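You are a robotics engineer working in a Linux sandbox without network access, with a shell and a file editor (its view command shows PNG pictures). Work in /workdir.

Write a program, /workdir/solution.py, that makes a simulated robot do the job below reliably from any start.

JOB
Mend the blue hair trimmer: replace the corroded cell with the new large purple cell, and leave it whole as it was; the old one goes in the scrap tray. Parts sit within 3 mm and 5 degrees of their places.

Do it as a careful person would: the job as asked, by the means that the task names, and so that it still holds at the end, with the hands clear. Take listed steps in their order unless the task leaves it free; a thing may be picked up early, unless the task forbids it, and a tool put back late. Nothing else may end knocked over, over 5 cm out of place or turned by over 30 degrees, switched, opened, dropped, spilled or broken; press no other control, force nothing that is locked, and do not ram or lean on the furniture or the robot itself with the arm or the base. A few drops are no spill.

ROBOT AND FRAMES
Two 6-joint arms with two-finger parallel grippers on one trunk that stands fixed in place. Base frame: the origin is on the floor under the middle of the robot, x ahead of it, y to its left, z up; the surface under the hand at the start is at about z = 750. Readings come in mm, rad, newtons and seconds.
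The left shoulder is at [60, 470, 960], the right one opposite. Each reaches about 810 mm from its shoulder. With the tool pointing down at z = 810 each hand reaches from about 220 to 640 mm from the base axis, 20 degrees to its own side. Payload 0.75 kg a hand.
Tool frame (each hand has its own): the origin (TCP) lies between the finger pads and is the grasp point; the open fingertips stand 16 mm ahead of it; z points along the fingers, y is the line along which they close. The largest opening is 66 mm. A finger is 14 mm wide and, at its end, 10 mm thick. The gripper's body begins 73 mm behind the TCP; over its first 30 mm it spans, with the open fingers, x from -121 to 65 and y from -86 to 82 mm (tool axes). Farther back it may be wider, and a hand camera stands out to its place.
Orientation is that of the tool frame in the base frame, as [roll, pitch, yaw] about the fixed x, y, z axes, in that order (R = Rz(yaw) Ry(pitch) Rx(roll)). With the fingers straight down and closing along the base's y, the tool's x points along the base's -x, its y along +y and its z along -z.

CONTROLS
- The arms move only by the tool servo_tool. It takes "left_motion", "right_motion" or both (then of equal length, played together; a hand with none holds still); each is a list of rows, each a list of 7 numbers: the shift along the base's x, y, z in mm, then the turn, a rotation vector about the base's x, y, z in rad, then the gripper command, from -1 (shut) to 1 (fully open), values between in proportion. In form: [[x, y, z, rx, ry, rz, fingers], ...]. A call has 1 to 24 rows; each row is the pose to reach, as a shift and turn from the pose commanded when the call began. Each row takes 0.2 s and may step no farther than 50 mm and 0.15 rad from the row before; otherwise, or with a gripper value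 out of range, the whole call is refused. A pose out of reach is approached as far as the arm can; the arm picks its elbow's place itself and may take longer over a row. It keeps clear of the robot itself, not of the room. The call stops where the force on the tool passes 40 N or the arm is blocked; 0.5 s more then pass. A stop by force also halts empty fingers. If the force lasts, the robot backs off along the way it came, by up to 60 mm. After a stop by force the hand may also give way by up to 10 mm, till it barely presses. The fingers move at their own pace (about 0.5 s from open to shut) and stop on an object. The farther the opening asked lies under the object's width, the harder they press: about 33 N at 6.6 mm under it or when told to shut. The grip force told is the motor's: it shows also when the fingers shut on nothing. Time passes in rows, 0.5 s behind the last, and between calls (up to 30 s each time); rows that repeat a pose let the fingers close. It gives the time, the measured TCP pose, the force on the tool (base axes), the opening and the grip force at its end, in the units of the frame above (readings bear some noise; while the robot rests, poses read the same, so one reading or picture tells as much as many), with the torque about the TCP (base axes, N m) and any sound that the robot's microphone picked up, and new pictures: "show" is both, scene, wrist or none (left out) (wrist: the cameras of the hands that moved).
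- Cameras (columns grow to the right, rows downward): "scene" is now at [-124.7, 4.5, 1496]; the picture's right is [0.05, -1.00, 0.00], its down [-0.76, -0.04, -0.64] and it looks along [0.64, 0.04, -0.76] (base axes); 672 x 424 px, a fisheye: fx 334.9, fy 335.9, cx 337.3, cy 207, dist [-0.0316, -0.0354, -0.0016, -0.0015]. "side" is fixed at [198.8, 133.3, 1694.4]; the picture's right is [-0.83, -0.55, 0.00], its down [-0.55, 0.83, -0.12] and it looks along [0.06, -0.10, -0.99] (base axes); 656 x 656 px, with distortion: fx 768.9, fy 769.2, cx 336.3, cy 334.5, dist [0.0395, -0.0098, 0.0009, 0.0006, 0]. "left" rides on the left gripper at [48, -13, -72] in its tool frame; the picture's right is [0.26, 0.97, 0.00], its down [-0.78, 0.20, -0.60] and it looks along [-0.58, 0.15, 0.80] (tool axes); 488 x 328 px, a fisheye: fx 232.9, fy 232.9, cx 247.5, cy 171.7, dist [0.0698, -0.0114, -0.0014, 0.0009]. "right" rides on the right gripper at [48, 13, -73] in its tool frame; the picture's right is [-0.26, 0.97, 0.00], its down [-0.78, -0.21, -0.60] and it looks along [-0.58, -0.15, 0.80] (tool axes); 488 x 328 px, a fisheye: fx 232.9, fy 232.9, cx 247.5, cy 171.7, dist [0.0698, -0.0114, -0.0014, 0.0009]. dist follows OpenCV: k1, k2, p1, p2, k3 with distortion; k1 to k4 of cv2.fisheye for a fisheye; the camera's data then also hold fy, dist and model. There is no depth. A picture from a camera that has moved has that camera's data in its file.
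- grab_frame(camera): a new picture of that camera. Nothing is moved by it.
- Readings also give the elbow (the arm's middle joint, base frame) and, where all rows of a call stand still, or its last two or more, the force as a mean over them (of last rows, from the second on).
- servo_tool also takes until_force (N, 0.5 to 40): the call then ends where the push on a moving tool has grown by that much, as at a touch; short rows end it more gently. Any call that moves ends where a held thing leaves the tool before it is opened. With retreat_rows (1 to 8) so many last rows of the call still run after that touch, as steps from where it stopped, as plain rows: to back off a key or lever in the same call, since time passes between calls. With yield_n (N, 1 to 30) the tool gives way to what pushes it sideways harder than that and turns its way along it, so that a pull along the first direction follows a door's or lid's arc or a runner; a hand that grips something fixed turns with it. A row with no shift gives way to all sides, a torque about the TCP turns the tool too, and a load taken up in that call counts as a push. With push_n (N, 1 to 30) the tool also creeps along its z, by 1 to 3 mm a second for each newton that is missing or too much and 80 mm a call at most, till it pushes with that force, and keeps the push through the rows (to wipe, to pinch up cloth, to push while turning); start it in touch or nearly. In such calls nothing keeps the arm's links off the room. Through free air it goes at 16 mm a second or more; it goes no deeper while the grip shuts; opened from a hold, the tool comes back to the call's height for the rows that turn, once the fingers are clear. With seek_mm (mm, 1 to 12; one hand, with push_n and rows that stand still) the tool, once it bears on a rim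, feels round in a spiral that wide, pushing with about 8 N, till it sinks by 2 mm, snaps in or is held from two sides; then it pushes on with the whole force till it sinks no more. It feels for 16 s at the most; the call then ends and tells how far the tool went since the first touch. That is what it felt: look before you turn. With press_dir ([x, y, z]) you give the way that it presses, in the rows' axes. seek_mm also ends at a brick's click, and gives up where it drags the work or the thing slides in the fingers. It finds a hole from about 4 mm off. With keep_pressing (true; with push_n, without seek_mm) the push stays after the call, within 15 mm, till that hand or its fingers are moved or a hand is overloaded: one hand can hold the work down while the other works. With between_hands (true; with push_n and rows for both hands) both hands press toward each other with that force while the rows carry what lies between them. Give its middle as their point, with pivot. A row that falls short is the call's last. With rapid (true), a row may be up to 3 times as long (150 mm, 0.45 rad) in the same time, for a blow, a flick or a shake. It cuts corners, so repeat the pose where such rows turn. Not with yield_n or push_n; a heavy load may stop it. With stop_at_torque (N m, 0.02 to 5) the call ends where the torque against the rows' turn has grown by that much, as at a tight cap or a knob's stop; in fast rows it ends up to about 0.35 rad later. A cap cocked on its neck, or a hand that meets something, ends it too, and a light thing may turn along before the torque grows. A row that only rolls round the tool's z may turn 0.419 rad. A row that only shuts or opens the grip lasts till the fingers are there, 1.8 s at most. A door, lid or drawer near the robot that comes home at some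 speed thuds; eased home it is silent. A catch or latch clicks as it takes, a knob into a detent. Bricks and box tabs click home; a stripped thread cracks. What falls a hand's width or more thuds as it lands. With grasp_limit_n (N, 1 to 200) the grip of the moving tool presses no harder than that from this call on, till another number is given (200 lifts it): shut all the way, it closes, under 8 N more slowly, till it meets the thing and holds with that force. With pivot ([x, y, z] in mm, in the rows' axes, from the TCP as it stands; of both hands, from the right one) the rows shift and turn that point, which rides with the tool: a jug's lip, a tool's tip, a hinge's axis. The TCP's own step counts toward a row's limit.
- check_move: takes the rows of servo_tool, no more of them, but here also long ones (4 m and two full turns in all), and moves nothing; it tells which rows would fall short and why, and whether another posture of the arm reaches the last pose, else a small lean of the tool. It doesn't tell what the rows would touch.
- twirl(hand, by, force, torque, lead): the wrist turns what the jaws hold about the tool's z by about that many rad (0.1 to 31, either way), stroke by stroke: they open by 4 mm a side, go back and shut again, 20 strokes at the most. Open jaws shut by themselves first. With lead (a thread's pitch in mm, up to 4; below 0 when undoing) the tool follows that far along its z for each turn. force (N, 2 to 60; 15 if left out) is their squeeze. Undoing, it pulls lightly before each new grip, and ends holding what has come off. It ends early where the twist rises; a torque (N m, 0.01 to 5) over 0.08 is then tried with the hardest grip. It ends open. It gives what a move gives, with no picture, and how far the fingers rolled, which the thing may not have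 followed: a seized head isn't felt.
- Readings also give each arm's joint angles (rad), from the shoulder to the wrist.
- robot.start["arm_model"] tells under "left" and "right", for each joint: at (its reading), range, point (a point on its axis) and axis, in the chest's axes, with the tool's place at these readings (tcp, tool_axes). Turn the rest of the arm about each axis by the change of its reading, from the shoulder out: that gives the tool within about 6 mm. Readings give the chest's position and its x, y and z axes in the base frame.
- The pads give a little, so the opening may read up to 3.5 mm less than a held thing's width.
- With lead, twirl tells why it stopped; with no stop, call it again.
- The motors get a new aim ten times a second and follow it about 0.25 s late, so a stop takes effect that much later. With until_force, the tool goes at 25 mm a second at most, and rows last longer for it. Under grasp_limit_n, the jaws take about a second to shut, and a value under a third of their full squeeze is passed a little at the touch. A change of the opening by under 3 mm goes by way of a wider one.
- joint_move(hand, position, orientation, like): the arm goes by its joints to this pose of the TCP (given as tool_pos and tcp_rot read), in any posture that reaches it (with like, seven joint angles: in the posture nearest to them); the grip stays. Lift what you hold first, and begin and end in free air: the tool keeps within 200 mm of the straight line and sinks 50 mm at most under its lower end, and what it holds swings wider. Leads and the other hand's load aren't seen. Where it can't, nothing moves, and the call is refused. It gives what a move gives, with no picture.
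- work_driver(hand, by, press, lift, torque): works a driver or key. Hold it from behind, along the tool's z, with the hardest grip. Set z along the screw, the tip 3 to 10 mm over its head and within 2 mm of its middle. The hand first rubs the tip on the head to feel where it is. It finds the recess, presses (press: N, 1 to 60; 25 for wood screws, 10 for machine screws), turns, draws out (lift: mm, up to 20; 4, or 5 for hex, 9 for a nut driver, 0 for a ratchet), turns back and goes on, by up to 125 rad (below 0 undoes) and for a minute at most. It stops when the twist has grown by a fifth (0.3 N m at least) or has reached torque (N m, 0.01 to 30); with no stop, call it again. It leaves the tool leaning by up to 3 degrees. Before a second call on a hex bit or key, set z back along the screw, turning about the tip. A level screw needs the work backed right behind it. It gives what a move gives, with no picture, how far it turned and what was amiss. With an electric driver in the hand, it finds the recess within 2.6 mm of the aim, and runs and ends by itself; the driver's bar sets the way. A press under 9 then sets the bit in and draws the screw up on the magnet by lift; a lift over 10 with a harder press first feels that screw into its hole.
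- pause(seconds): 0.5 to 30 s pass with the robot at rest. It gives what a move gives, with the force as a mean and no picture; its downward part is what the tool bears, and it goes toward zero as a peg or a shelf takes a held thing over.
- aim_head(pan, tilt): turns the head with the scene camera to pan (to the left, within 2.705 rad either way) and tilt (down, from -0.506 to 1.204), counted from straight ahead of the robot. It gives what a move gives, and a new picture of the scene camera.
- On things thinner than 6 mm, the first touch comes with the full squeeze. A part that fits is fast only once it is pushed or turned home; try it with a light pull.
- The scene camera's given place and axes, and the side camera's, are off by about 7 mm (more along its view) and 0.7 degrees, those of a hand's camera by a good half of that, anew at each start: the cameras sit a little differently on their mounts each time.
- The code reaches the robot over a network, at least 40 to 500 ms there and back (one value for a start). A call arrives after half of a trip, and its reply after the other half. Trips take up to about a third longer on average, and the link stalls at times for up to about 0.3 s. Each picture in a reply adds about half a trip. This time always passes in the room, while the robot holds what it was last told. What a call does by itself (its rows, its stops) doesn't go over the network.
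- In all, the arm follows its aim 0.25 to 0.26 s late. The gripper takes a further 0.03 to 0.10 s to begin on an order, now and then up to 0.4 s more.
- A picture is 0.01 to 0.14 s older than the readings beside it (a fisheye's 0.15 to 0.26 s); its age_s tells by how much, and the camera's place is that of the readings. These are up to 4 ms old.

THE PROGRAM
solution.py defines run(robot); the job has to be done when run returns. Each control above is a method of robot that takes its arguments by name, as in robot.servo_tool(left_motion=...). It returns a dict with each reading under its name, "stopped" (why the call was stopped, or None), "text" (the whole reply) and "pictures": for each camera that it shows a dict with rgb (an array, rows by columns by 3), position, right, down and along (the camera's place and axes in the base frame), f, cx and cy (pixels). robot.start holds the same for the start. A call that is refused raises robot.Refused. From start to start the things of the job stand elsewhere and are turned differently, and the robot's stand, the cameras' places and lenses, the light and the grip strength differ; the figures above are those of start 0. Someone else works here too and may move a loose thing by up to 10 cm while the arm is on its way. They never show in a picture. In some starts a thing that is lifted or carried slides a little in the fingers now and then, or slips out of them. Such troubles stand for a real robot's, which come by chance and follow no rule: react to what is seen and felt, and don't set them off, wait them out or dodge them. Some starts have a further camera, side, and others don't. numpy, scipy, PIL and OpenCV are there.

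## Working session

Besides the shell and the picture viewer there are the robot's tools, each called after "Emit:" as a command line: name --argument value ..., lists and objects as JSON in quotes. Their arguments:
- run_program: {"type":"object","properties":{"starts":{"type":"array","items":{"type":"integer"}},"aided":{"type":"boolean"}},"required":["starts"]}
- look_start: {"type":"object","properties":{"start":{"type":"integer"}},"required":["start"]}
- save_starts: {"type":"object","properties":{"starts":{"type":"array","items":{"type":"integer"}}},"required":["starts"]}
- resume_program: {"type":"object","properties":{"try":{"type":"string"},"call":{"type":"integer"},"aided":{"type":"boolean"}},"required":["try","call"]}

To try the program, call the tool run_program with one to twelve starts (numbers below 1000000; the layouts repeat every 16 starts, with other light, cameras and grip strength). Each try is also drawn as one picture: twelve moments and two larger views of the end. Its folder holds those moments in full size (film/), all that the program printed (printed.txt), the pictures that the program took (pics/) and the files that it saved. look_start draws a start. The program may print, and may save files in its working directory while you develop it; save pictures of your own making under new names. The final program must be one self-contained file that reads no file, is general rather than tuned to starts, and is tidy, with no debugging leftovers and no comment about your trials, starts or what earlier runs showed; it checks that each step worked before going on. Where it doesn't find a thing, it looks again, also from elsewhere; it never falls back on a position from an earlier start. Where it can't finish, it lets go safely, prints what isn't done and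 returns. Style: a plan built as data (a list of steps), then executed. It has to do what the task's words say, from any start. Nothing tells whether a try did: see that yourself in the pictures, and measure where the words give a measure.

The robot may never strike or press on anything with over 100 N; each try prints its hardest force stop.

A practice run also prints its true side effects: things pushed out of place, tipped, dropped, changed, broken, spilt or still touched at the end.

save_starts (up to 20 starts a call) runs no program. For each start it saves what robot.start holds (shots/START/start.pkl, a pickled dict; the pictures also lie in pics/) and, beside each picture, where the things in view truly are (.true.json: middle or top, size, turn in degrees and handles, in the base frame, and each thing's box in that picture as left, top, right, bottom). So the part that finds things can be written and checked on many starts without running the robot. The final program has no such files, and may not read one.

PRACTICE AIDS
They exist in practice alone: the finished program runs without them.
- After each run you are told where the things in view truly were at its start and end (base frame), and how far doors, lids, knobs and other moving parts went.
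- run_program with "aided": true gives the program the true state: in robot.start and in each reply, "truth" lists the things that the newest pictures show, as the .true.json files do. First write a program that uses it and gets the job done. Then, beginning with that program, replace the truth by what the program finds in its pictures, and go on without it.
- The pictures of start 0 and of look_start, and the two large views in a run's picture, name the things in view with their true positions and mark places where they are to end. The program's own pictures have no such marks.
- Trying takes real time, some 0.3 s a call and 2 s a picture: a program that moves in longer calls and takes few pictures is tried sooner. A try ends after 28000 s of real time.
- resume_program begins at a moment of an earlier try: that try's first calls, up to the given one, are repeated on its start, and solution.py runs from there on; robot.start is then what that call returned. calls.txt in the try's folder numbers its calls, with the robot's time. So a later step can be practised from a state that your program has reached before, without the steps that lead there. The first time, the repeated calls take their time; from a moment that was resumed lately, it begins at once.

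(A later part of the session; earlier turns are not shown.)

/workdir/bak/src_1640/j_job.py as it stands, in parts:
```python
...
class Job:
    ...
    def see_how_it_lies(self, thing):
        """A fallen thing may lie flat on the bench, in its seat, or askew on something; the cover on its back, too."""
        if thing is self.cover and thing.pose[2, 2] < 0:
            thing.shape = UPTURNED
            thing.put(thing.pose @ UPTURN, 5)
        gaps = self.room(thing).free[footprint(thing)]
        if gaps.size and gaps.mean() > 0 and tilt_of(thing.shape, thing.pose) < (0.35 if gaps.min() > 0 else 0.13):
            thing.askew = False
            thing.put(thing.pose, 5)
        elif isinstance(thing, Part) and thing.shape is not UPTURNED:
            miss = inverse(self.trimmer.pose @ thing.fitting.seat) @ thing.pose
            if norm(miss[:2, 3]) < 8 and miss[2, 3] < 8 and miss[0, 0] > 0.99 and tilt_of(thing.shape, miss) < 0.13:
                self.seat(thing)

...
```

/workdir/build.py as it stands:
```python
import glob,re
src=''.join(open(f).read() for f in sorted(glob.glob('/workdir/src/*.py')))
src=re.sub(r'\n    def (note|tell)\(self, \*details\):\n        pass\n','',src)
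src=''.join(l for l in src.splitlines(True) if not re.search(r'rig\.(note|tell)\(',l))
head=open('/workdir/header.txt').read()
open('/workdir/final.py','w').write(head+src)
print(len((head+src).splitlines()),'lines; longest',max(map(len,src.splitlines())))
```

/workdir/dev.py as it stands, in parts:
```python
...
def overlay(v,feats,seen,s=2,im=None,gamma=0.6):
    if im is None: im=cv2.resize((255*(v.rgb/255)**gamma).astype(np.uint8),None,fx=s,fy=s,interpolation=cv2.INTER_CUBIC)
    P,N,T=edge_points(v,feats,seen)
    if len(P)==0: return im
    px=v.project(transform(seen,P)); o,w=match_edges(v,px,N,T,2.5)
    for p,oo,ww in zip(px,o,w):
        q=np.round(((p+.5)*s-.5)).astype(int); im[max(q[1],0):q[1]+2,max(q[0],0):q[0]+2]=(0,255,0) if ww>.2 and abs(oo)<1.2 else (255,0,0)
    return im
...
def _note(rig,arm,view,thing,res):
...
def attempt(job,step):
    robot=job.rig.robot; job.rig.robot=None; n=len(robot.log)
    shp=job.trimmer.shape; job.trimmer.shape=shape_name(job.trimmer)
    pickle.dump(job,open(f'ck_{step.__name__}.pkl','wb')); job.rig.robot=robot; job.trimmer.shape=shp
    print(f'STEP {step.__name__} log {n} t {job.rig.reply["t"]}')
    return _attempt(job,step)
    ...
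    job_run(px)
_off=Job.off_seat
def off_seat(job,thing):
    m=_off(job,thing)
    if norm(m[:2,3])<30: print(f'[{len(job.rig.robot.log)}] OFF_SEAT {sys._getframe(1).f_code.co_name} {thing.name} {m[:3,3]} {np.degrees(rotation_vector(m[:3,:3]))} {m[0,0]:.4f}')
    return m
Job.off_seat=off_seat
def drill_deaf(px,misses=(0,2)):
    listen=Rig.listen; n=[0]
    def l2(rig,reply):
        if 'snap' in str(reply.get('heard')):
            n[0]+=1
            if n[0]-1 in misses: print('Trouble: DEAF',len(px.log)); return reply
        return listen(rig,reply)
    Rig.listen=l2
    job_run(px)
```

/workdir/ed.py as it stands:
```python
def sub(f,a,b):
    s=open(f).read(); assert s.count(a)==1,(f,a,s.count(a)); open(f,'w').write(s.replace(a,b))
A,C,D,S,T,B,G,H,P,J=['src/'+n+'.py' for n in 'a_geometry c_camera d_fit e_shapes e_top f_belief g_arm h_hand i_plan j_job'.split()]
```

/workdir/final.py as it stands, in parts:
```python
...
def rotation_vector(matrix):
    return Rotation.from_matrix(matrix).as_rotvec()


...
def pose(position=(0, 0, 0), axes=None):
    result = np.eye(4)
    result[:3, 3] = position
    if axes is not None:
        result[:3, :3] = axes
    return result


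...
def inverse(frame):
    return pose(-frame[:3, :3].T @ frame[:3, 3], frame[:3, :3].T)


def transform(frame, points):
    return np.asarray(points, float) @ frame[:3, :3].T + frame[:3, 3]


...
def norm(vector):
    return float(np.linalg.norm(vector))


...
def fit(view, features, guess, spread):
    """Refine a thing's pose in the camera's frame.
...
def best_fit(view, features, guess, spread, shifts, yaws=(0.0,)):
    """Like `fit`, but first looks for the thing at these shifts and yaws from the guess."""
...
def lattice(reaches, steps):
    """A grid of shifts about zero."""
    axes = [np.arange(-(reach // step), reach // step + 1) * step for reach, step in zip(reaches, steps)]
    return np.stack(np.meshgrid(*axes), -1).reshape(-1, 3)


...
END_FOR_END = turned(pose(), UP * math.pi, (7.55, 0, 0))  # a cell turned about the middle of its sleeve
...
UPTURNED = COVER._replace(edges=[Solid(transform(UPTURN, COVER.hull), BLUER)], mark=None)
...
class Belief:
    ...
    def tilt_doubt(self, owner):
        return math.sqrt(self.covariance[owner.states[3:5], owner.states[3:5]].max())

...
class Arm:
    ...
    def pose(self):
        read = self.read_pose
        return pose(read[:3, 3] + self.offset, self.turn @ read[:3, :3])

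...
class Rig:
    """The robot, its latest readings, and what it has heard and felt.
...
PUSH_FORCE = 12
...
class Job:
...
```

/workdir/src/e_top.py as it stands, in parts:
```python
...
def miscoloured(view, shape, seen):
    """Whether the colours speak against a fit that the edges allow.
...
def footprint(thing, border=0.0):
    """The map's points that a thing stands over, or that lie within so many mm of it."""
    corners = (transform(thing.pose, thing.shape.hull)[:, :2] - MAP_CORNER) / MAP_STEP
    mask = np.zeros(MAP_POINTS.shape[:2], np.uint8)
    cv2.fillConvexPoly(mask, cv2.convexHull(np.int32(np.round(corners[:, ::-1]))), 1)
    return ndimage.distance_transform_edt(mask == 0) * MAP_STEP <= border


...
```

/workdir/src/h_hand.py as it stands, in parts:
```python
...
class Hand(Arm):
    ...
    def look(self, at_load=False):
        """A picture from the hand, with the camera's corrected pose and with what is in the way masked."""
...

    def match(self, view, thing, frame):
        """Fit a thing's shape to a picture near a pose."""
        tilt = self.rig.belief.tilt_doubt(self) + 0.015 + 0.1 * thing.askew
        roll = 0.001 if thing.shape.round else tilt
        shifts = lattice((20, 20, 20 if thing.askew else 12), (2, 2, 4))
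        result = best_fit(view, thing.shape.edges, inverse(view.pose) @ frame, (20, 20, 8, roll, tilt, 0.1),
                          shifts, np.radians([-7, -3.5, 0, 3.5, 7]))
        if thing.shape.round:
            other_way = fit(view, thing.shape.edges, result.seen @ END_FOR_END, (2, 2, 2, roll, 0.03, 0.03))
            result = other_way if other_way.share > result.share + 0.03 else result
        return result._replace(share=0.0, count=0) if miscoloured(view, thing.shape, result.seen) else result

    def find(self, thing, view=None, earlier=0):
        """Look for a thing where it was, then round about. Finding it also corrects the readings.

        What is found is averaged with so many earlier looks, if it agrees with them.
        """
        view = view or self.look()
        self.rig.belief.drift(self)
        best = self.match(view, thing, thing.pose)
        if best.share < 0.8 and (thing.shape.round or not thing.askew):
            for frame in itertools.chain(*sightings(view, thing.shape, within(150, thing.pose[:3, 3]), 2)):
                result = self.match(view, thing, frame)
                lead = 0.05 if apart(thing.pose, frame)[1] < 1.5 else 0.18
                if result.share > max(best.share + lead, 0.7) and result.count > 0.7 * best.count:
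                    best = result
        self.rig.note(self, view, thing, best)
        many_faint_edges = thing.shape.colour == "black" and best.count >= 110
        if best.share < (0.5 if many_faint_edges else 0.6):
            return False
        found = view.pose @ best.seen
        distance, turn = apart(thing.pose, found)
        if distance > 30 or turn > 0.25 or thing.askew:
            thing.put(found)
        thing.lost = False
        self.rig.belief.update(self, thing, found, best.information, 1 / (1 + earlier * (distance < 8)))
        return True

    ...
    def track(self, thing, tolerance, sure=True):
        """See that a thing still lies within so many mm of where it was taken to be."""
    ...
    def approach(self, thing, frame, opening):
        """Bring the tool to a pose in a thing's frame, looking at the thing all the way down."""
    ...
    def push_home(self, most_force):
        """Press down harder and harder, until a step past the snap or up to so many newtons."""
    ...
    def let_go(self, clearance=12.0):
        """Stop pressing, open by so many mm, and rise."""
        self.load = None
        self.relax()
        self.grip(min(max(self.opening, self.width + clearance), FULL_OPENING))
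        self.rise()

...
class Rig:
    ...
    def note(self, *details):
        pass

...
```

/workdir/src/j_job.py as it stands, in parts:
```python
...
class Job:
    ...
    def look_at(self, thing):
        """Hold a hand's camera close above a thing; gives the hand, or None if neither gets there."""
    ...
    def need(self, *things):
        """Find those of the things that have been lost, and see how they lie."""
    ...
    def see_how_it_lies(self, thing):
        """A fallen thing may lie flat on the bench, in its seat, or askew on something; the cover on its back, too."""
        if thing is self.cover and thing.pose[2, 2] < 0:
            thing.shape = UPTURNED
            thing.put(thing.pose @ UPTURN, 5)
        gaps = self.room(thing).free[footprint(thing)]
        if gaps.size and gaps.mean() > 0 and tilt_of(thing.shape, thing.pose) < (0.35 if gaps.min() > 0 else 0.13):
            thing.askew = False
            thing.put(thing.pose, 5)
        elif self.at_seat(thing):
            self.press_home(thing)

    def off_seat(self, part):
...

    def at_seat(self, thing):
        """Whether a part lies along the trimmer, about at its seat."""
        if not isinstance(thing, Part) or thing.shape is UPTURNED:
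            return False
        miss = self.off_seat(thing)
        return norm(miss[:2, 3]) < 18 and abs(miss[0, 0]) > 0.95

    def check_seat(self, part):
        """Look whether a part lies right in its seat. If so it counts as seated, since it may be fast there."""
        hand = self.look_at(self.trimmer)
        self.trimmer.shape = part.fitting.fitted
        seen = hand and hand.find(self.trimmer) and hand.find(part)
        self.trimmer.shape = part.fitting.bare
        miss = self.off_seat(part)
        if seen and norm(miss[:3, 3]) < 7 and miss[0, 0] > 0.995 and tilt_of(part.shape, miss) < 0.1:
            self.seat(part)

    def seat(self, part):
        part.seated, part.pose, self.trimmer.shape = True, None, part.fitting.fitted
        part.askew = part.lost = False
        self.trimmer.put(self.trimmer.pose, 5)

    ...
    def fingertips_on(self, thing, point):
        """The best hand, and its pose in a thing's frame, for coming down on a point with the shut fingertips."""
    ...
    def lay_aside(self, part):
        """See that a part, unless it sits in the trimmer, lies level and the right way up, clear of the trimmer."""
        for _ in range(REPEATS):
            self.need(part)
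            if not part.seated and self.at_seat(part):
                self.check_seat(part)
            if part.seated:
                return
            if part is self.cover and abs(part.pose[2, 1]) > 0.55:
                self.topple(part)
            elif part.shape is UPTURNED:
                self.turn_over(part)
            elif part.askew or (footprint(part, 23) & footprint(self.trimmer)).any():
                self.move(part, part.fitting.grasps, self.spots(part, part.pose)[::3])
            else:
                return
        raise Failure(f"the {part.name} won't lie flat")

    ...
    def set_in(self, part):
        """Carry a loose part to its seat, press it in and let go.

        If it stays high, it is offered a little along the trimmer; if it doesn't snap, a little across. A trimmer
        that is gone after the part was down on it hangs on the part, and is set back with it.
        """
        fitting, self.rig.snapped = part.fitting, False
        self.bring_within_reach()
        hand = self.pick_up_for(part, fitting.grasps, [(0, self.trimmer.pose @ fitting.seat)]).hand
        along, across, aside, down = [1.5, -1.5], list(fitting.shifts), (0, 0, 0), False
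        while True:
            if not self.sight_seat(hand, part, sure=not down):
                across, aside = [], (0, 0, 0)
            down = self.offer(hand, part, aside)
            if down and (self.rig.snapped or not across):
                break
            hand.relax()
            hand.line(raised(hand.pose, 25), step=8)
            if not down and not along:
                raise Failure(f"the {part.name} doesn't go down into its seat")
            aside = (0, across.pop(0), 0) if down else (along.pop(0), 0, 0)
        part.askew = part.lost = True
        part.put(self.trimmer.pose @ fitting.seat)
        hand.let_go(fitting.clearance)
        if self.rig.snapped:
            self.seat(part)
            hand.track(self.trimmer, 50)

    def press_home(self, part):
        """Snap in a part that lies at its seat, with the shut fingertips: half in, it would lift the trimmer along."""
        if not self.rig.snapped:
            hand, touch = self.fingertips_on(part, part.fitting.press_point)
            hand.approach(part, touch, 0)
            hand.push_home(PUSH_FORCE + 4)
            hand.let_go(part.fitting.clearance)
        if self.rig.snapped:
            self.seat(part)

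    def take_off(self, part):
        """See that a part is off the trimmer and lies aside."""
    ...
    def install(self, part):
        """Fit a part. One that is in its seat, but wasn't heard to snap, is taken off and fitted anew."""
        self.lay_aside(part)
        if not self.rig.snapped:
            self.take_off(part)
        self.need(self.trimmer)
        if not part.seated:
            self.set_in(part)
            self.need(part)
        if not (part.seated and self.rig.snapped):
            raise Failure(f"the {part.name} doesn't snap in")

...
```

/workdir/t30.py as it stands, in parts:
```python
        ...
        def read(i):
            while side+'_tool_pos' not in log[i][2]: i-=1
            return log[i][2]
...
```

Emit:
run_program --starts '[124,122,127,129]'

```text
start 124: the program ran to its end; ended at 994 s after 551 calls; force stops 0; side effects: tr scrap was pushed out of place; picture: runs/054_start124/film.png
truly, at the start (base frame, mm): large trimmer shell middle [405.0, 95.0, 764.0], turned -118.0 degrees; large purple cell middle [296.0, 244.0, 759.0], turned 116.0 degrees; blue trimmer cover middle [397.0, 80.0, 769.0], turned -118.0 degrees; scrap tray top [380.0, -135.0, 754.0], turned -90.0 degrees; scrap tray middle [380.0, -135.0, 762.0], turned -90.0 degrees; new parts tray middle [375.0, 270.0, 756.0], turned -90.0 degrees; battery cell middle [605.0, -30.0, 759.0], turned 180.0 degrees; flux brush middle [568.0, -203.0, 754.0], turned -92.0 degrees; battery cell middle [605.0, 12.0, 759.0], turned 180.0 degrees; spare cell tray middle [605.0, 10.0, 754.0], turned 90.0 degrees; battery cell middle [605.0, 54.0, 759.0], turned 180.0 degrees; brass wool pot middle [634.0, -118.0, 766.0], turned 90.0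 degrees; cell charger plug middle [625.0, 377.0, 806.0], turned 0.0 degrees; flux tin lid middle [634.0, -198.0, 768.0], turned 90.0 degrees; cell charger cord middle [634.0, 285.0, 757.0]; flux tin middle [634.0, -198.0, 761.0], turned 90.0 degrees
truly, at the end (base frame, mm): large trimmer shell middle [324.0, -116.0, 764.0], turned -86.0 degrees; large trimmer motor middle [322.0, -84.0, 763.0], turned -86.0 degrees; switch board middle [324.0, -119.0, 764.0], turned -86.0 degrees; large purple cell middle [328.0, -168.0, 763.0], turned -86.0 degrees; blue trimmer cover middle [504.0, -84.0, 760.0], turned -90.0 degrees; corroded cell middle [415.0, -214.0, 763.0], turned 134.0 degrees; scrap tray top [416.0, -220.0, 754.0], turned -45.0 degrees; new parts tray middle [376.0, 270.0, 756.0], turned -90.0 degrees; scrap tray middle [416.0, -220.0, 762.0], turned -45.0 degrees; stubby screwdriver middle [568.0, -360.0, 766.0], turned 95.0 degrees; contact cleaner nozzle middle [634.0, -466.0, 964.0], slid to -0.0 (shut 0.0, open 3.0); contact cleaner can middle [634.0, -458.0, 853.0], turned 90.0 degrees; cell charger plug middle [625.0, 377.0, 806.0], turned 0.0 degrees; clear tape roll middle [632.0, -398.0, 762.0], turned 90.0 degrees; flux brush middle [568.0, -203.0, 754.0], turned -92.0 degrees; computer mouse middle [635.0, -300.0, 772.0], turned 174.0 degrees
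truly, parts that move: soldering iron button slides from 0 (shut) to 1 (open) mm: -0 at the start, -0 to -0 on the way, -0 at the end; contact cleaner nozzle slides from 0 (shut) to 3 (open) mm: -0 at the start, -0 to -0 on the way, -0 at the end; charger button slides from 0 (shut) to 1 (open) mm: -0 at the start, -0 to -0 on the way, -0 at the end; cell charger spring contact slides from -1 (shut) to 2 (open) mm: -0.6 at the start, -0.6 to -0.6 on the way, -0.6 at the end
Trouble: DEAF 193
Trouble: the new cell doesn't snap in
Trouble: the fingers don't get round the new cell x2
Trouble: the fingers didn't close on the new cell x2
Trouble: there was no room for the fingers round the new cell
Trouble: the fingers don't get round the new cell x2
Trouble: there was no room for the fingers round the new cell x5
Not done: fit the new cell; put the cover back on; put the trimmer back where it lay; take the hands clear
END calls 551 t 994.1 real 1293 cpu 143

start 122: the program ran to its end; ended at 1268 s after 580 calls; force stops 0; side effects: none; picture: runs/054_start122/film.png
truly, at the start (base frame, mm): large trimmer shell middle [396.0, -44.0, 764.0], turned -129.0 degrees; large purple cell middle [278.0, 6.0, 759.0], turned -82.0 degrees; blue trimmer cover middle [385.0, -58.0, 769.0], turned -129.0 degrees; scrap tray top [330.0, -235.0, 754.0], turned -90.0 degrees; new parts tray middle [325.0, 170.0, 756.0], turned -90.0 degrees; scrap tray middle [330.0, -235.0, 762.0], turned -90.0 degrees; cell charger plug middle [575.0, 277.0, 806.0], turned 0.0 degrees; cell charger cord middle [584.0, 185.0, 757.0]; charger button middle [608.0, 70.0, 775.0], slid to -0.0 (shut 0.0, open 1.0); battery cell middle [555.0, -46.0, 759.0], turned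 180.0 degrees; cell charger spring contact middle [637.0, 62.0, 780.0], slid to -0.6 (shut -1.0, open 2.0); cell charger middle [620.0, 40.0, 768.0], turned -90.0 degrees; battery cell middle [555.0, -88.0, 759.0], turned 180.0 degrees; spare cell tray middle [555.0, -90.0, 754.0], turned 90.0 degrees; flux brush middle [518.0, -303.0, 754.0], turned -92.0 degrees; battery cell middle [555.0, -130.0, 759.0], turned 180.0 degrees
truly, at the end (base frame, mm): large trimmer shell middle [440.0, 192.0, 764.0], turned -93.0 degrees; large purple cell middle [437.0, 139.0, 763.0], turned -93.0 degrees; blue trimmer cover middle [439.0, 175.0, 769.0], turned -93.0 degrees; corroded cell middle [330.0, -235.0, 763.0], turned -90.0 degrees; scrap tray top [330.0, -235.0, 754.0], turned -90.0 degrees; scrap tray middle [330.0, -235.0, 762.0], turned -90.0 degrees; flux brush middle [518.0, -303.0, 754.0], turned -92.0 degrees; battery cell middle [555.0, -130.0, 759.0], turned 180.0 degrees; battery cell middle [555.0, -88.0, 759.0], turned 180.0 degrees; spare cell tray middle [555.0, -90.0, 754.0], turned 90.0 degrees; new parts tray middle [325.0, 170.0, 756.0], turned -90.0 degrees; battery cell middle [555.0, -46.0, 759.0], turned 180.0 degrees; brass wool pot middle [584.0, -218.0, 766.0], turned 90.0 degrees; flux tin lid middle [584.0, -298.0, 768.0], turned 90.0 degrees; cell charger plug middle [575.0, 277.0, 806.0], turned 0.0 degrees; computer mouse middle [585.0, -400.0, 772.0], turned 174.0 degrees
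truly, parts that move: charger button slides from 0 (shut) to 1 (open) mm: -0 at the start, -0 to -0 on the way, -0 at the end; cell charger spring contact slides from -1 (shut) to 2 (open) mm: -0.6 at the start, -0.6 to -0.6 on the way, -0.6 at the end; contact cleaner nozzle slides from 0 (shut) to 3 (open) mm: -0 at the start, -0 to -0 on the way, -0 at the end; soldering iron button slides from 0 (shut) to 1 (open) mm: -0 at the start, -0 to -0 on the way, -0 at the end; cell tester spring contact slides from -1 (shut) to 2 (open) mm: -0.6 at the start, -0.6 to -0.6 on the way, -0.6 at the end
Trouble: DEAF 184
Trouble: the new cell doesn't snap in
Trouble: DEAF 356
Trouble: the cover doesn't snap in
Trouble: the trimmer isn't where it was
END calls 580 t 1268.1 real 1786 cpu 360
pt(job,step)
  File "/workdir/src/j_job.py", line 474, in attempt
    step(self)
    ~~~~^^^^^^
  File "/workdir/src/j_job.py", line 439, in put_cover_on
    self.install(self.cover)
    ~~~~~~~~~~~~^^^^^^^^^^^^
  File "/workdir/src/j_job.py", line 384, in install
    self.need(self.trimmer)
    ~~~~~~~~~^^^^^^^^^^^^^^
  File "/workdir/src/j_job.py", line 98, in need
    self.hunt(thing, self.viewpoints())
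    ~~~~~~~~~^^^^^^^^^^^^^^^^^^^^^^^^^^
  File "/workdir/dev.py", line 222, in hunt
    if _HUNTS[0]>=LIMIT: raise RuntimeError('three hopeless hunts: '+thing.name)
                         ^^^^^^^^^^^^^^^^^^^^^^^^^^^^^^^^^^^^^^^^^^^^^^^^^^^^^^^
RuntimeError: three hopeless hunts: trimmer

start 127: the program ran to its end; ended at 886 s after 569 calls; force stops 0; side effects: none; picture: runs/054_start127/film.png
truly, at the start (base frame, mm): large trimmer shell middle [400.0, 100.0, 764.0], turned -38.0 degrees; large purple cell middle [281.0, 388.0, 759.0], turned 149.0 degrees; blue trimmer cover middle [414.0, 89.0, 769.0], turned -38.0 degrees; scrap tray top [308.0, -48.0, 754.0], turned -179.0 degrees; cell charger plug middle [575.0, 377.0, 806.0], turned 0.0 degrees; new parts tray middle [325.0, 270.0, 756.0], turned -90.0 degrees; cell charger cord middle [584.0, 285.0, 757.0]; scrap tray middle [308.0, -48.0, 762.0], turned -179.0 degrees; charger button middle [608.0, 170.0, 775.0], slid to -0.0 (shut 0.0, open 1.0); cell charger middle [620.0, 140.0, 768.0], turned -90.0 degrees; battery cell middle [555.0, 54.0, 759.0], turned 180.0 degrees; battery cell middle [555.0, 12.0, 759.0], turned 180.0 degrees; spare cell tray middle [555.0, 10.0, 754.0], turned 90.0 degrees; battery cell middle [555.0, -30.0, 759.0], turned 180.0 degrees; flux brush middle [518.0, -203.0, 754.0], turned -92.0 degrees; brass wool pot middle [584.0, -118.0, 766.0], turned 90.0 degrees
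truly, at the end (base frame, mm): large trimmer shell middle [389.0, 105.0, 764.0], turned -37.0 degrees; large purple cell middle [431.0, 74.0, 763.0], turned -36.0 degrees; blue trimmer cover middle [402.0, 95.0, 769.0], turned -37.0 degrees; corroded cell middle [311.0, -50.0, 763.0], turned -20.0 degrees; scrap tray top [308.0, -48.0, 754.0], turned -179.0 degrees; new parts tray middle [325.0, 270.0, 756.0], turned -90.0 degrees; stubby screwdriver middle [518.0, -360.0, 766.0], turned 95.0 degrees; contact cleaner nozzle middle [584.0, -466.0, 964.0], slid to -0.0 (shut 0.0, open 3.0); contact cleaner can middle [584.0, -458.0, 853.0], turned 90.0 degrees; cell charger plug middle [575.0, 377.0, 806.0], turned 0.0 degrees; clear tape roll middle [582.0, -398.0, 762.0], turned 90.0 degrees; flux brush middle [518.0, -203.0, 754.0], turned -92.0 degrees; computer mouse middle [585.0, -300.0, 772.0], turned 174.0 degrees; scrap tray middle [308.0, -48.0, 762.0], turned -179.0 degrees; cell charger cord middle [584.0, 285.0, 757.0]; flux tin lid middle [584.0, -198.0, 768.0], turned 90.0 degrees
truly, parts that move: charger button slides from 0 (shut) to 1 (open) mm: -0 at the start, -0 to -0 on the way, -0 at the end; contact cleaner nozzle slides from 0 (shut) to 3 (open) mm: -0 at the start, -0 to -0 on the way, -0 at the end; cell tester spring contact slides from -1 (shut) to 2 (open) mm: -0.6 at the start, -0.6 to -0.6 on the way, -0.6 at the end; cell charger spring contact slides from -1 (shut) to 2 (open) mm: -0.6 at the start, -0.6 to -0.6 on the way, -0.6 at the end; soldering iron button slides from 0 (shut) to 1 (open) mm: -0 at the start, -0 to -0 on the way, -0 at the end
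Trouble: DEAF 184
Trouble: the new cell doesn't snap in
Trouble: DEAF 346
Trouble: the cover doesn't snap in
Trouble: stopped in row 6 (left hand): the held thing left the tool; the commanded pose is now the measured on
Done: the trimmer has its new cell and is closed; the corroded cell is in the scrap tray.
END calls 569 t 885.7 real 1366 cpu 172

start 129: the program ran to its end; ended at 862 s after 569 calls; force stops 0; side effects: none; picture: runs/054_start129/film.png
truly, at the start (base frame, mm): large trimmer shell middle [475.0, 71.0, 764.0], turned -90.0 degrees; large purple cell middle [374.0, 96.0, 759.0], turned 171.0 degrees; blue trimmer cover middle [475.0, 54.0, 769.0], turned -90.0 degrees; scrap tray top [380.0, -185.0, 754.0], turned -90.0 degrees; scrap tray middle [380.0, -185.0, 762.0], turned -90.0 degrees; new parts tray middle [375.0, 220.0, 756.0], turned -90.0 degrees; battery cell middle [605.0, -80.0, 759.0], turned -180.0 degrees; battery cell middle [605.0, -38.0, 759.0], turned -180.0 degrees; cell charger plug middle [625.0, 327.0, 806.0], turned 0.0 degrees; spare cell tray middle [605.0, -40.0, 754.0], turned 90.0 degrees; battery cell middle [605.0, 4.0, 759.0], turned -180.0 degrees; flux brush middle [568.0, -253.0, 754.0], turned -92.0 degrees; brass wool pot middle [634.0, -168.0, 766.0], turned 90.0 degrees; cell charger cord middle [634.0, 235.0, 757.0]; flux tin lid middle [634.0, -248.0, 768.0], turned 90.0 degrees; flux tin middle [634.0, -248.0, 761.0], turned 90.0 degrees
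truly, at the end (base frame, mm): large trimmer shell middle [476.0, 79.0, 764.0], turned -93.0 degrees; large purple cell middle [473.0, 27.0, 763.0], turned -93.0 degrees; blue trimmer cover middle [475.0, 62.0, 769.0], turned -93.0 degrees; corroded cell middle [378.0, -182.0, 763.0], turned -90.0 degrees; scrap tray top [380.0, -185.0, 754.0], turned -90.0 degrees; new parts tray middle [375.0, 220.0, 756.0], turned -90.0 degrees; scrap tray middle [380.0, -185.0, 762.0], turned -90.0 degrees; stubby screwdriver middle [568.0, -410.0, 766.0], turned 95.0 degrees; contact cleaner nozzle middle [634.0, -516.0, 964.0], slid to -0.0 (shut 0.0, open 3.0); flux brush middle [568.0, -253.0, 754.0], turned -92.0 degrees; contact cleaner can middle [634.0, -508.0, 853.0], turned 90.0 degrees; cell charger plug middle [625.0, 327.0, 806.0], turned 0.0 degrees; computer mouse middle [635.0, -350.0, 772.0], turned 174.0 degrees; clear tape roll middle [632.0, -448.0, 762.0], turned 90.0 degrees; flux tin lid middle [634.0, -248.0, 768.0], turned 90.0 degrees; flux tin middle [634.0, -248.0, 761.0], turned 90.0 degrees
truly, parts that move: soldering iron button slides from 0 (shut) to 1 (open) mm: -0 at the start, -0 to -0 on the way, -0 at the end; contact cleaner nozzle slides from 0 (shut) to 3 (open) mm: -0 at the start, -0 to -0 on the way, -0 at the end; charger button slides from 0 (shut) to 1 (open) mm: -0 at the start, -0 to -0 on the way, -0 at the end; cell charger spring contact slides from -1 (shut) to 2 (open) mm: -0.6 at the start, -0.6 to -0.6 on the way, -0.6 at the end; cell tester spring contact slides from -1 (shut) to 2 (open) mm: -0.6 at the start, -0.6 to -0.6 on the way, -0.6 at the end
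Trouble: DEAF 188
Trouble: the new cell doesn't snap in
Trouble: DEAF 385
Trouble: the cover doesn't snap in
Done: the trimmer has its new cell and is closed; the corroded cell is in the scrap tray.
END calls 569 t 862.0 real 1337 cpu 166
```

```bash
cd /workdir; for s in 124 122 127 129; do echo == $s; grep -B2 "OFF_SEAT check_seat" runs/054_start$s/out.txt | cut -c1-150 | head -24; done
```

```text
== 124
[230] see l loaded 0.86/313 at [329.9  52.9 750.7] -90.1 d=[4.2 7.6 0.7] [2.1 0.1 0.9] err=[9.  4.  3.3] [-1.6  1.1  4.8]
[231] see l new 0.96/49 at [320.   10.6 772.9] -91.1 d=[-7.1 -0.8  8.1] [0.1 2.8 2.1] err=[4.2 8.4 2.8] [-1.5  2.5  4. ]
[231] OFF_SEAT check_seat new cell [-5.6 -1.6  9.9] [ 0.2  1.9 -0.2] 0.9994
--
[255] see l loaded 0.80/290 at [328.4  50.3 750.2] -88.6 d=[6.8 6.2 0.2] [1.4 0.2 2.3] err=[4.2 8.4 2.8] [-1.5  2.5  4. ]
[256] see l new 0.92/46 at [320.4  10.2 773. ] -91.2 d=[-7.2  2.4  6.7] [ 0.1  3.8 -0.9] err=[ 0.7 15.4  2.8] [-1.6  3.7  1.7]
[256] OFF_SEAT check_seat new cell [-5.6 -1.5 10. ] [ 0.2  2.6 -0.3] 0.9990
--
[283] see l loaded 0.82/294 at [326.3  49.7 749.9] -89.7 d=[ 7.1  3.7 -0.1] [0.2 0.1 1.1] err=[ 0.7 15.4  2.8] [-1.6  3.7  1.7]
[284] see l new 0.94/46 at [320.9  10.3 773.9] -91.1 d=[-3.4  0.9 10.7] [ 0.2  5.5 -1.2] err=[-2.1 22.5  2.8] [-1.6  4.   0.6]
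[284] OFF_SEAT check_seat new cell [-6.  -1.2 10.9] [ 0.4  2.3 -0.2] 0.9992
== 122
[220] see l loaded 0.82/320 at [351.6  -1.8 751.8] -101.1 d=[-4.2 10.9  1.8] [0.9 0.2 1.4] err=[12.3  3.3  9.2] [-3.2  3.8  4.9]
[221] see l new 0.98/63 at [333.  -52.3 767.5] -101.6 d=[-2.9  2.1  4.7] [ 0.1  3.1 -0.2] err=[6.2 2.4 7.7] [-3.1  4.6  4.1]
[221] OFF_SEAT check_seat new cell [-1.7 -0.6  4.5] [0.1 1.2 0.4] 0.9997
== 127
[218] see l loaded 0.86/325 at [437.1  22.  748.4] -90.0 d=[-0.8  0.2 -1.6] [ 0.1  0.3 -0.6] err=[ 2.  -5.7 -6. ] [ 1.4 -3.2 -2.7]
[219] see l new 0.98/55 at [436.8 -29.9 765.6] -90.5 d=[3.1 1.7 2.3] [-0.  -0.4  1.3] err=[ 2.  -6.  -4.5] [ 1.1 -3.2 -2.2]
[219] OFF_SEAT check_seat new cell [-1.3 -0.5  2.6] [-0.1 -1.2 -1. ] 0.9996
--
[408] see l closed 0.91/143 at [434.   27.3 748.9] -94.6 d=[-2.3 -0.9 -1.1] [ 0.3 -0.1 -1.7] err=[ 1.3 -6.5 -5.8] [ 1.5 -3.3 -2.4]
[409] see l cover 1.00/141 at [434.9  26.5 748.3] -93.3 d=[-1.4 -0.2 -2.3] [ 1.  -0.9 -0.2] err=[ 2.3 -8.5 -4.8] [ 1.5 -3.2 -1.1]
[409] OFF_SEAT check_seat cover [-1.1  0.2 -1.7] [ 0.1 -0.9 -0.2] 0.9999
== 129
[221] see l loaded 0.83/311 at [450.3  31.4 747.9] -104.5 d=[-1.5  0.9 -2.1] [-0.1  0.5 -0.4] err=[ 1.9 -8.  -0.8] [-0.7  1.9  4.7]
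[222] see l new 0.98/56 at [436.3 -19.3 765.6] -104.3 d=[ 1.2  2.3 -0.2] [-0.  -0.2  1. ] err=[ 1.1 -8.5  1.2] [-1.1  2.2  5. ]
[222] OFF_SEAT check_seat new cell [-1.2 -0.4  2.6] [-0.   1.  -0.2] 0.9998
--
[442] see l closed 0.97/157 at [452.7  31.9 747.6] -107.8 d=[-0.9  7.5 -2.4] [-1.  -0.2  1.1] err=[ 1.5 -9.9 -0.3] [-0.   3.4  5.1]
[443] see l cover 1.00/146 at [445.2  33.7 749.3] -108.8 d=[ 0.1  6.6 -0.8] [0.1 0.5 0.1] err=[-5.7 -8.4  2.1] [0.1 3.4 4.1]
[443] OFF_SEAT check_seat cover [-0.1 -0.5 -0.7] [-1.3 -0.2  0. ] 1.0000
```

```bash
cd /workdir && sed -n '/DEAF 356/,$p' runs/054_start122/out.txt | cut -c1-165 | head -42
```

```text
Trouble: DEAF 356
[356] press r t=642.9 e=[0. 0. 0.] [0. 0. 0.] F=[-5.4  1.9  7. ] w=44.3 m=0.28
[357] press r t=644.5 e=[0. 0. 0.] [0. 0. 0.] F=[ 0.1  0.5 15.9] w=44.3 m=0.28
[358] press r t=646.0 e=[0. 0. 0.] [0. 0. 0.] F=[-2.1  1.1 19.7] w=44.3 m=0.28
[363] see r loaded 0.01/1 at [370.6  14.1 754.4] -101.6 d=[-22.2  28.6   4.4] [-0.   0.   2.5] err=[-1.7 -3.3 -0.7] [ 1.7 -0.8  3.8]
[365] see r loaded 0.04/5 at [325.4  28.  748.3] -107.0 d=[-24.6 -18.7  -1.7] [ 0.1  0.  -2.8] err=[-1.7 -3.3 -0.7] [ 1.7 -0.8  3.8]
[367] held r cover 0.97/144 d=[0.2 0.1 0.2] [ 0.2 -0.7 -0.1] w=44.3
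[373] lower 12 r t=671.0 e=[-1.9  1.2  9.5] [ 0.3  0.6 -0. ] F=[-4.9  1.5  0.1] w=44.3 m=0.31
[374] lower 9 r t=672.2 e=[-0.5  0.3  8.1] [0.1 0.1 0.1] F=[ 0.6 -0.6  0.3] w=44.3 m=0.31
[375] lower 6 r t=673.3 e=[-0.7  0.5  2.8] [0.1 0.1 0.1] F=[ 0.8 -0.4  0.9] w=44.3 m=0.30
[376] lower 3 r t=674.5 e=[-0.5  0.1  2.1] [0.  0.1 0.2] F=[-6.1  1.1 -0.7] w=44.3 m=0.30
[377] lower 0 r t=675.6 e=[-0.5  0.2 -0.2] [ 0.   0.3 -0.1] F=[-6.6  1.4  2.3] w=44.3 m=0.29
[378] press r t=677.2 e=[0. 0. 0.] [0. 0. 0.] F=[-3.4  0.6  9.8] w=44.3 m=0.29
[379] press r t=678.7 e=[0. 0. 0.] [0. 0. 0.] F=[ 0.9 -0.2 17.1] w=44.3 m=0.29
[380] press r t=680.3 e=[0. 0. 0.] [0. 0. 0.] F=[-7.1  1.1 20.6] w=44.3 m=0.29
[394] see l cover 0.89/110 at [324.4 -15.7 763.6] -105.7 d=[  9.4 -12.7  17.2] [ 0.2  0.3 -0.1] err=[3.7 0.1 5.4] [-3.2  5.6  5.3]
[394] STUDY True [320.9 -31.7 783.4] rpy [  -2.8   -2.  -105.7] true ?
[394] OFF_SEAT at_seat cover [18.  -9.  13.6] [-2.8 -1.9 -1.6] 0.9990
Trouble: the cover doesn't snap in
[397] OFF_SEAT at_seat cover [18.  -9.  13.6] [-2.8 -1.9 -1.6] 0.9990
[397] plan l wide cost 4.7 at [12.   0.  17.5] axis [ 2.5 -0.  -9.7] roll 0 open 66.0 goal [444.4 204.3] -96
[399] see l cover 1.00/127 at [338.8   2.4 746.8] -103.4 d=[-22.    9.7 -15.6] [2.2 1.2 2.3] err=[3.7 0.1 5.4] [-3.2  5.6  5.3]
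[401] see l cover 1.00/167 at [337.3   1.  749.3] -104.2 d=[ 1.8 -1.1  2.4] [-0.2 -0.6 -0.8] err=[3.7 0.1 5.4] [-3.2  5.6  5.3]
[408] see l cover 0.91/180 at [336.7   1.2 749.9] -104.5 d=[ 0.  -0.6  0.6] [ 0.3  0.1 -0.2] err=[3.7 0.1 5.4] [-3.2  5.6  5.3]
[412] at grasp l t=752.7 e=[-1.2  0.7  0.1] [-0.2  0.2  0. ] F=[0.8 1.1 1.2] w=65.9 m=0.39
[413] gripped l t=754.3 e=[-0.7  0.9 -1.4] [0.1 0.1 0.1] F=[-0.8 -1.   6. ] w=44.7 m=0.39
[415] held l cover 0.89/153 d=[-0.8 -0.1  1.3] [ 0.  -0.1 -0. ] w=44.7
[417] held l cover 0.89/153 d=[-0.1 -0.  -0.1] [ 0.   0.1 -0. ] w=44.7
[418] lower 14 l t=762.5 e=[ 1.4  1.9 12.5] [ 0.3 -0.2 -0. ] F=[ 1.5  1.  -0.6] w=44.7 m=0.45
[419] lower 7 l t=763.6 e=[-1.2 -2.4 10.8] [-0.2  0.1  0.3] F=[2.1 4.  6.6] w=44.7 m=0.44
[424] see l cover 1.00/134 at [445.2 206.3 748.1] -94.7 d=[-2.1  0.6  7.8] [-1.8  0.4  1.1] err=[3.7 0.1 5.4] [-3.2  5.6  5.3]
[424] plan l wide cost 0.2 at [12.   0.  17.5] axis [ 2.5 -0.  -9.7] roll 0 open 66.0 goal [337.5  -0.5] -104
[427] see l cover 1.00/123 at [444.7 205.5 740.1] -95.1 d=[-0.6 -0.5 -0.2] [-1.3  0.2  0.1] err=[ 2.5 -0.6 -2.2] [-3.5  5.1  4.7]
[429] see l cover 1.00/164 at [445.4 202.6 741.6] -95.7 d=[2.2 0.3 1.3] [-1.8 -0.4 -0.5] err=[ 2.3 -0.8 -2.2] [-3.7  4.8  4.6]
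[436] see l cover 0.91/180 at [445.4 203.8 741.5] -95.7 d=[ 1.  -0.1  1.2] [-1.5 -0.1 -0.5] err=[ 1.8  1.  -3.2] [-3.7  4.3  4.9]
[437] at grasp l t=786.3 e=[-0.1  0.4 -0.5] [ 0.2 -0.  -0.1] F=[2.  4.5 0.9] w=65.9 m=0.49
[438] gripped l t=787.9 e=[-0.8 -0.6 -0.5] [-0.1 -0.  -0.1] F=[0.2 0.5 2.1] w=44.2 m=0.48
[440] held l cover 0.89/149 d=[-0.1 -0.3  1. ] [-0.6 -0.4  0.1] w=44.2
[443] see l loaded 0.05/7 at [351.3  11.  747.5] -104.6 d=[-14.5  10.6  -2.5] [-0.1  0.  -0.4] err=[ 1.9  1.8 -4.1] [-3.7  4.1  5. ]
[445] see l loaded 0.04/4 at [317.1  25.2 753.8] -110.2 d=[-19.9 -26.1   3.8] [ 0.  -0.  -6.1] err=[ 1.9  1.8 -4.1] [-3.7  4.1  5. ]
Trouble: the trimmer isn't where it was
[447] plan l wide cost 3.9 at [12.2  0.1 16.4] axis [ 2.4  0.1 -9.7] roll 0 open 66.0 goal [435.3 187.6] -94
```

```bash
cd /workdir && cat > p4.py <<'EOF'
from ed import *
sub(H,'''    def match(self, view, thing, frame):
        """Fit a thing's shape to a picture near a pose."""
        tilt = self.rig.belief.tilt_doubt(self) + 0.015 + 0.1 * thing.askew
        roll = 0.001 if thing.shape.round else tilt
        shifts = lattice((20, 20, 20 if thing.askew else 12), (2, 2, 4))
        result = best_fit(view, thing.shape.edges, inverse(view.pose) @ frame, (20, 20, 8, roll, tilt, 0.1),
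                          shifts, np.radians([-7, -3.5, 0, 3.5, 7]))
        if thing.shape.round:
            other_way = fit(view, thing.shape.edges, result.seen @ END_FOR_END, (2, 2, 2, roll, 0.03, 0.03))
            result = other_way if other_way.share > result.share + 0.03 else result
        return result._replace(share=0.0, count=0) if miscoloured(view, thing.shape, result.seen) else result
''','''    def match(self, view, shape, frame, askew=False):
        """Fit a shape to a picture near a pose."""
        tilt = self.rig.belief.tilt_doubt(self) + 0.015 + 0.1 * askew
        roll = 0.001 if shape.round else tilt
        shifts = lattice((20, 20, 20 if askew else 12), (2, 2, 4))
        result = best_fit(view, shape.edges, inverse(view.pose) @ frame, (20, 20, 8, roll, tilt, 0.1),
                          shifts, np.radians([-7, -3.5, 0, 3.5, 7]))
        if shape.round:
            other_way = fit(view, shape.edges, result.seen @ END_FOR_END, (2, 2, 2, roll, 0.03, 0.03))
            result = other_way if other_way.share > result.share + 0.03 else result
        return result._replace(share=0.0, count=0) if miscoloured(view, shape, result.seen) else result
''')
sub(H,'best = self.match(view, thing, thing.pose)','best = self.match(view, thing.shape, thing.pose, thing.askew)')
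sub(H,'result = self.match(view, thing, frame)','result = self.match(view, thing.shape, frame, thing.askew)')
s=open(J).read()
a=s.index('    def off_seat('); b=s.index('    def seat(self, part)')
s=s[:a]+'''    def at_seat(self, thing):
        """Whether a part lies along the trimmer, about at its seat."""
        if not isinstance(thing, Part) or thing.shape is UPTURNED:
            return False
        miss = inverse(self.trimmer.pose @ thing.fitting.seat) @ thing.pose
        return norm(miss[:2, 3]) < 18 and abs(miss[0, 0]) > 0.95

    def check_seat(self, part):
        """Look whether a part lies in its seat. If so it counts as seated, since it may be fast there."""
        hand = self.look_at(self.trimmer)
        if hand:
            view = hand.look()
            whole = hand.match(view, part.fitting.fitted, self.trimmer.pose)
            inner = best_fit(view, part.shape.edges, whole.seen @ part.fitting.seat, (5, 1, 1, 0.001, 0.02, 0.01),
                             lattice((8, 0, 0), (2, 1, 1)))
            self.rig.note(hand, view, part, inner, whole)
            if min(whole.share, inner.share) > 0.6:
                self.seat(part)

'''+s[b:]
open(J,'w').write(s)
sub(J,'''        elif self.at_seat(thing):
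            self.press_home(thing)
''','''        elif isinstance(thing, Part) and thing.shape is not UPTURNED:
            if (footprint(thing) & footprint(self.trimmer)).any():
                self.check_seat(thing)
''')
sub(J,'''            if not part.seated and self.at_seat(part):
                self.check_seat(part)
''','')
sub(J,'''            hand.track(self.trimmer, 50)

    def press_home(self, part):
        """Snap in a part that lies at its seat, with the shut fingertips: half in, it would lift the trimmer along."""
        if not self.rig.snapped:
            hand, touch = self.fingertips_on(part, part.fitting.press_point)
            hand.approach(part, touch, 0)
            hand.push_home(PUSH_FORCE + 4)
            hand.let_go(part.fitting.clearance)
        if self.rig.snapped:
            self.seat(part)
''','''            hand.track(self.trimmer, 50)
        else:
            self.check_seat(part)

    def press_home(self, part):
        """Press on a part that lies in its seat with the shut fingertips."""
        hand, touch = self.fingertips_on(self.trimmer, transform(part.fitting.seat, part.fitting.press_point))
        hand.approach(self.trimmer, touch, 0)
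        hand.push_home(PUSH_FORCE + 4)
        hand.let_go(part.fitting.clearance)
''')
sub(J,'''        """Fit a part. One that is in its seat, but wasn't heard to snap, is taken off and fitted anew."""
        self.lay_aside(part)
        if not self.rig.snapped:
            self.take_off(part)
        self.need(self.trimmer)
        if not part.seated:
            self.set_in(part)
            self.need(part)
        if not (part.seated and self.rig.snapped):
''','''        """Fit a part. If it isn't heard to snap in, it is taken off again for a new attempt."""
        self.lay_aside(part)
        self.need(self.trimmer)
        if not part.seated:
            self.set_in(part)
            self.need(part)
        if part.seated and not self.rig.snapped:
            self.press_home(part)
        if not (part.seated and self.rig.snapped):
            self.take_off(part)
''')
s=open('dev.py').read()
a=s.index('_off=Job.off_seat'); b=s.index('def drill_deaf')
s=s[:a]+'''def note2(rig,arm,view,thing,res,whole=None):
    if whole is None: return _note(rig,arm,view,thing,res)
    n=len(rig.robot.log); m=inverse(whole.seen@thing.fitting.seat)@res.seen
    print(f'[{n}] CHECK_SEAT {thing.name} whole {whole.share:.2f}/{whole.count} inner {res.share:.2f}/{res.count} {m[:3,3]} {np.degrees(rotation_vector(m[:3,:3]))}')
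    cv2.imwrite(f'ov/{n:03d}_check.jpg',overlay(view,thing.shape.edges,res.seen)[...,::-1])
Rig.note=note2
'''+s[b:]
open('dev.py','w').write(s)
EOF
PYTHONPATH=/workdir python p4.py && python build.py && cat src/c_camera.py && grep -n "def miscoloured" -A16 src/e_top.py && grep -l -E "MISFIT|DROP" runs/*/out.txt | tr '\n' ' '
```

```text
1937 lines; longest 119


# ---------------------------------------------------------------- cameras

class View:
    """A picture with its lens model and the camera's pose as the robot reads it."""

    def __init__(self, picture):
        self.rgb = picture["rgb"].astype(np.float32)
        self.tone = np.sqrt(self.rgb + 4)
        axes = np.array([picture["right"], picture["down"], picture["along"]], float).T
        self.pose = pose(picture["position"], Rotation.from_matrix(axes).as_matrix())
        self.focal = np.array([picture["f"], picture.get("fy", picture["f"])], float)
        self.centre = np.array([picture["cx"], picture["cy"]], float)
        self.dist = np.r_[np.array(picture.get("dist", ()), float), np.zeros(5)][:5]
        self.fisheye = picture.get("model") == "fisheye"
        self.hidden = np.zeros(self.rgb.shape[:2], np.uint8)

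    def hide(self, solid, frame):
        """Leave out of account what a solid at a pose covers."""
        self.hidden |= cv2.dilate(solid.mask(self, inverse(self.pose) @ frame), np.ones((9, 9)))

    def project(self, points):
        """Pixels of points given in the camera's frame."""
        x, y, z = np.moveaxis(points, -1, 0)
        k = self.dist
        if self.fisheye:
            radius = np.hypot(x, y) + 1e-9
            angle = np.minimum(np.arctan2(radius, z), 1.45)
            a = angle * angle
            scale = angle * (1 + a * (k[0] + a * (k[1] + a * (k[2] + a * k[3])))) / radius
            u, v = x * scale, y * scale
        else:
            x, y = x / np.maximum(z, 1), y / np.maximum(z, 1)
            a = np.minimum(x * x + y * y, 1.5)
            scale = 1 + a * (k[0] + a * (k[1] + a * k[4]))
            u = x * scale + 2 * k[2] * x * y + k[3] * (a + 2 * x * x)
            v = y * scale + k[2] * (a + 2 * y * y) + 2 * k[3] * x * y
        return np.stack([u, v], -1) * self.focal + self.centre

    def sample(self, image, pixels, outside=0):
        """Values of an image at a 2-D array of pixel positions."""
        return cv2.remap(image, pixels.astype(np.float32), None, cv2.INTER_LINEAR,
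                         borderMode=cv2.BORDER_CONSTANT, borderValue=(outside,) * 3)
46:def miscoloured(view, shape, seen):
47-    """Whether the colours speak against a fit that the edges allow.
48-
49-    The two cells differ only in colour; the closed trimmer's blue has to stop at the nose, not at the tail.
50-    """
51-    if shape.round:
52-        red, green, blue = colour_at(view, seen, (-2, 0, 0), (12, 3, 0))
53-        bluish = blue - red - colour_cast(view)
54-        return min(red, blue) < green + 0.05 or (bluish < 0.22 if shape.colour == "purple" else bluish > 0.33)
55-    if shape is not CLOSED:
56-        return False
57-    nose, front, back, tail = (colour_at(view, seen, (x, 0, 26.5), (6, 12, 0)) @ (-1, 0, 1)
58-                               for x in (-71, -50, 55, 76))
59-    return front - nose < 0.06 or back - tail > 0.25
60-
61-
62-def covered(points, first, last, half_width):
runs/032_start1/out.txt runs/032_start15/out.txt runs/032_start2/out.txt runs/033_start1/out.txt runs/033_start10/out.txt runs/033_start15/out.txt runs/033_start7/out.txt runs/034_start1/out.txt runs/034_start10/out.txt runs/034_start15/out.txt runs/034_start7/out.txt runs/041_start50/out.txt runs/041_start57/out.txt runs/041_start59/out.txt runs/041_start60/out.txt runs/041_start61/out.txt runs/041_start62/out.txt runs/043_start60/out.txt runs/043_start62/out.txt runs/043_start68/out.txt runs/043_start69/out.txt runs/043_start71/out.txt runs/045_start100/out.txt runs/045_start106/out.txt runs/045_start60/out.txt runs/045_start62/out.txt runs/045_start97/out.txt runs/046_start100/out.txt runs/046_start105/out.txt runs/046_start60/out.txt runs/046_start62/out.txt runs/046_start97/out.txt 
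```

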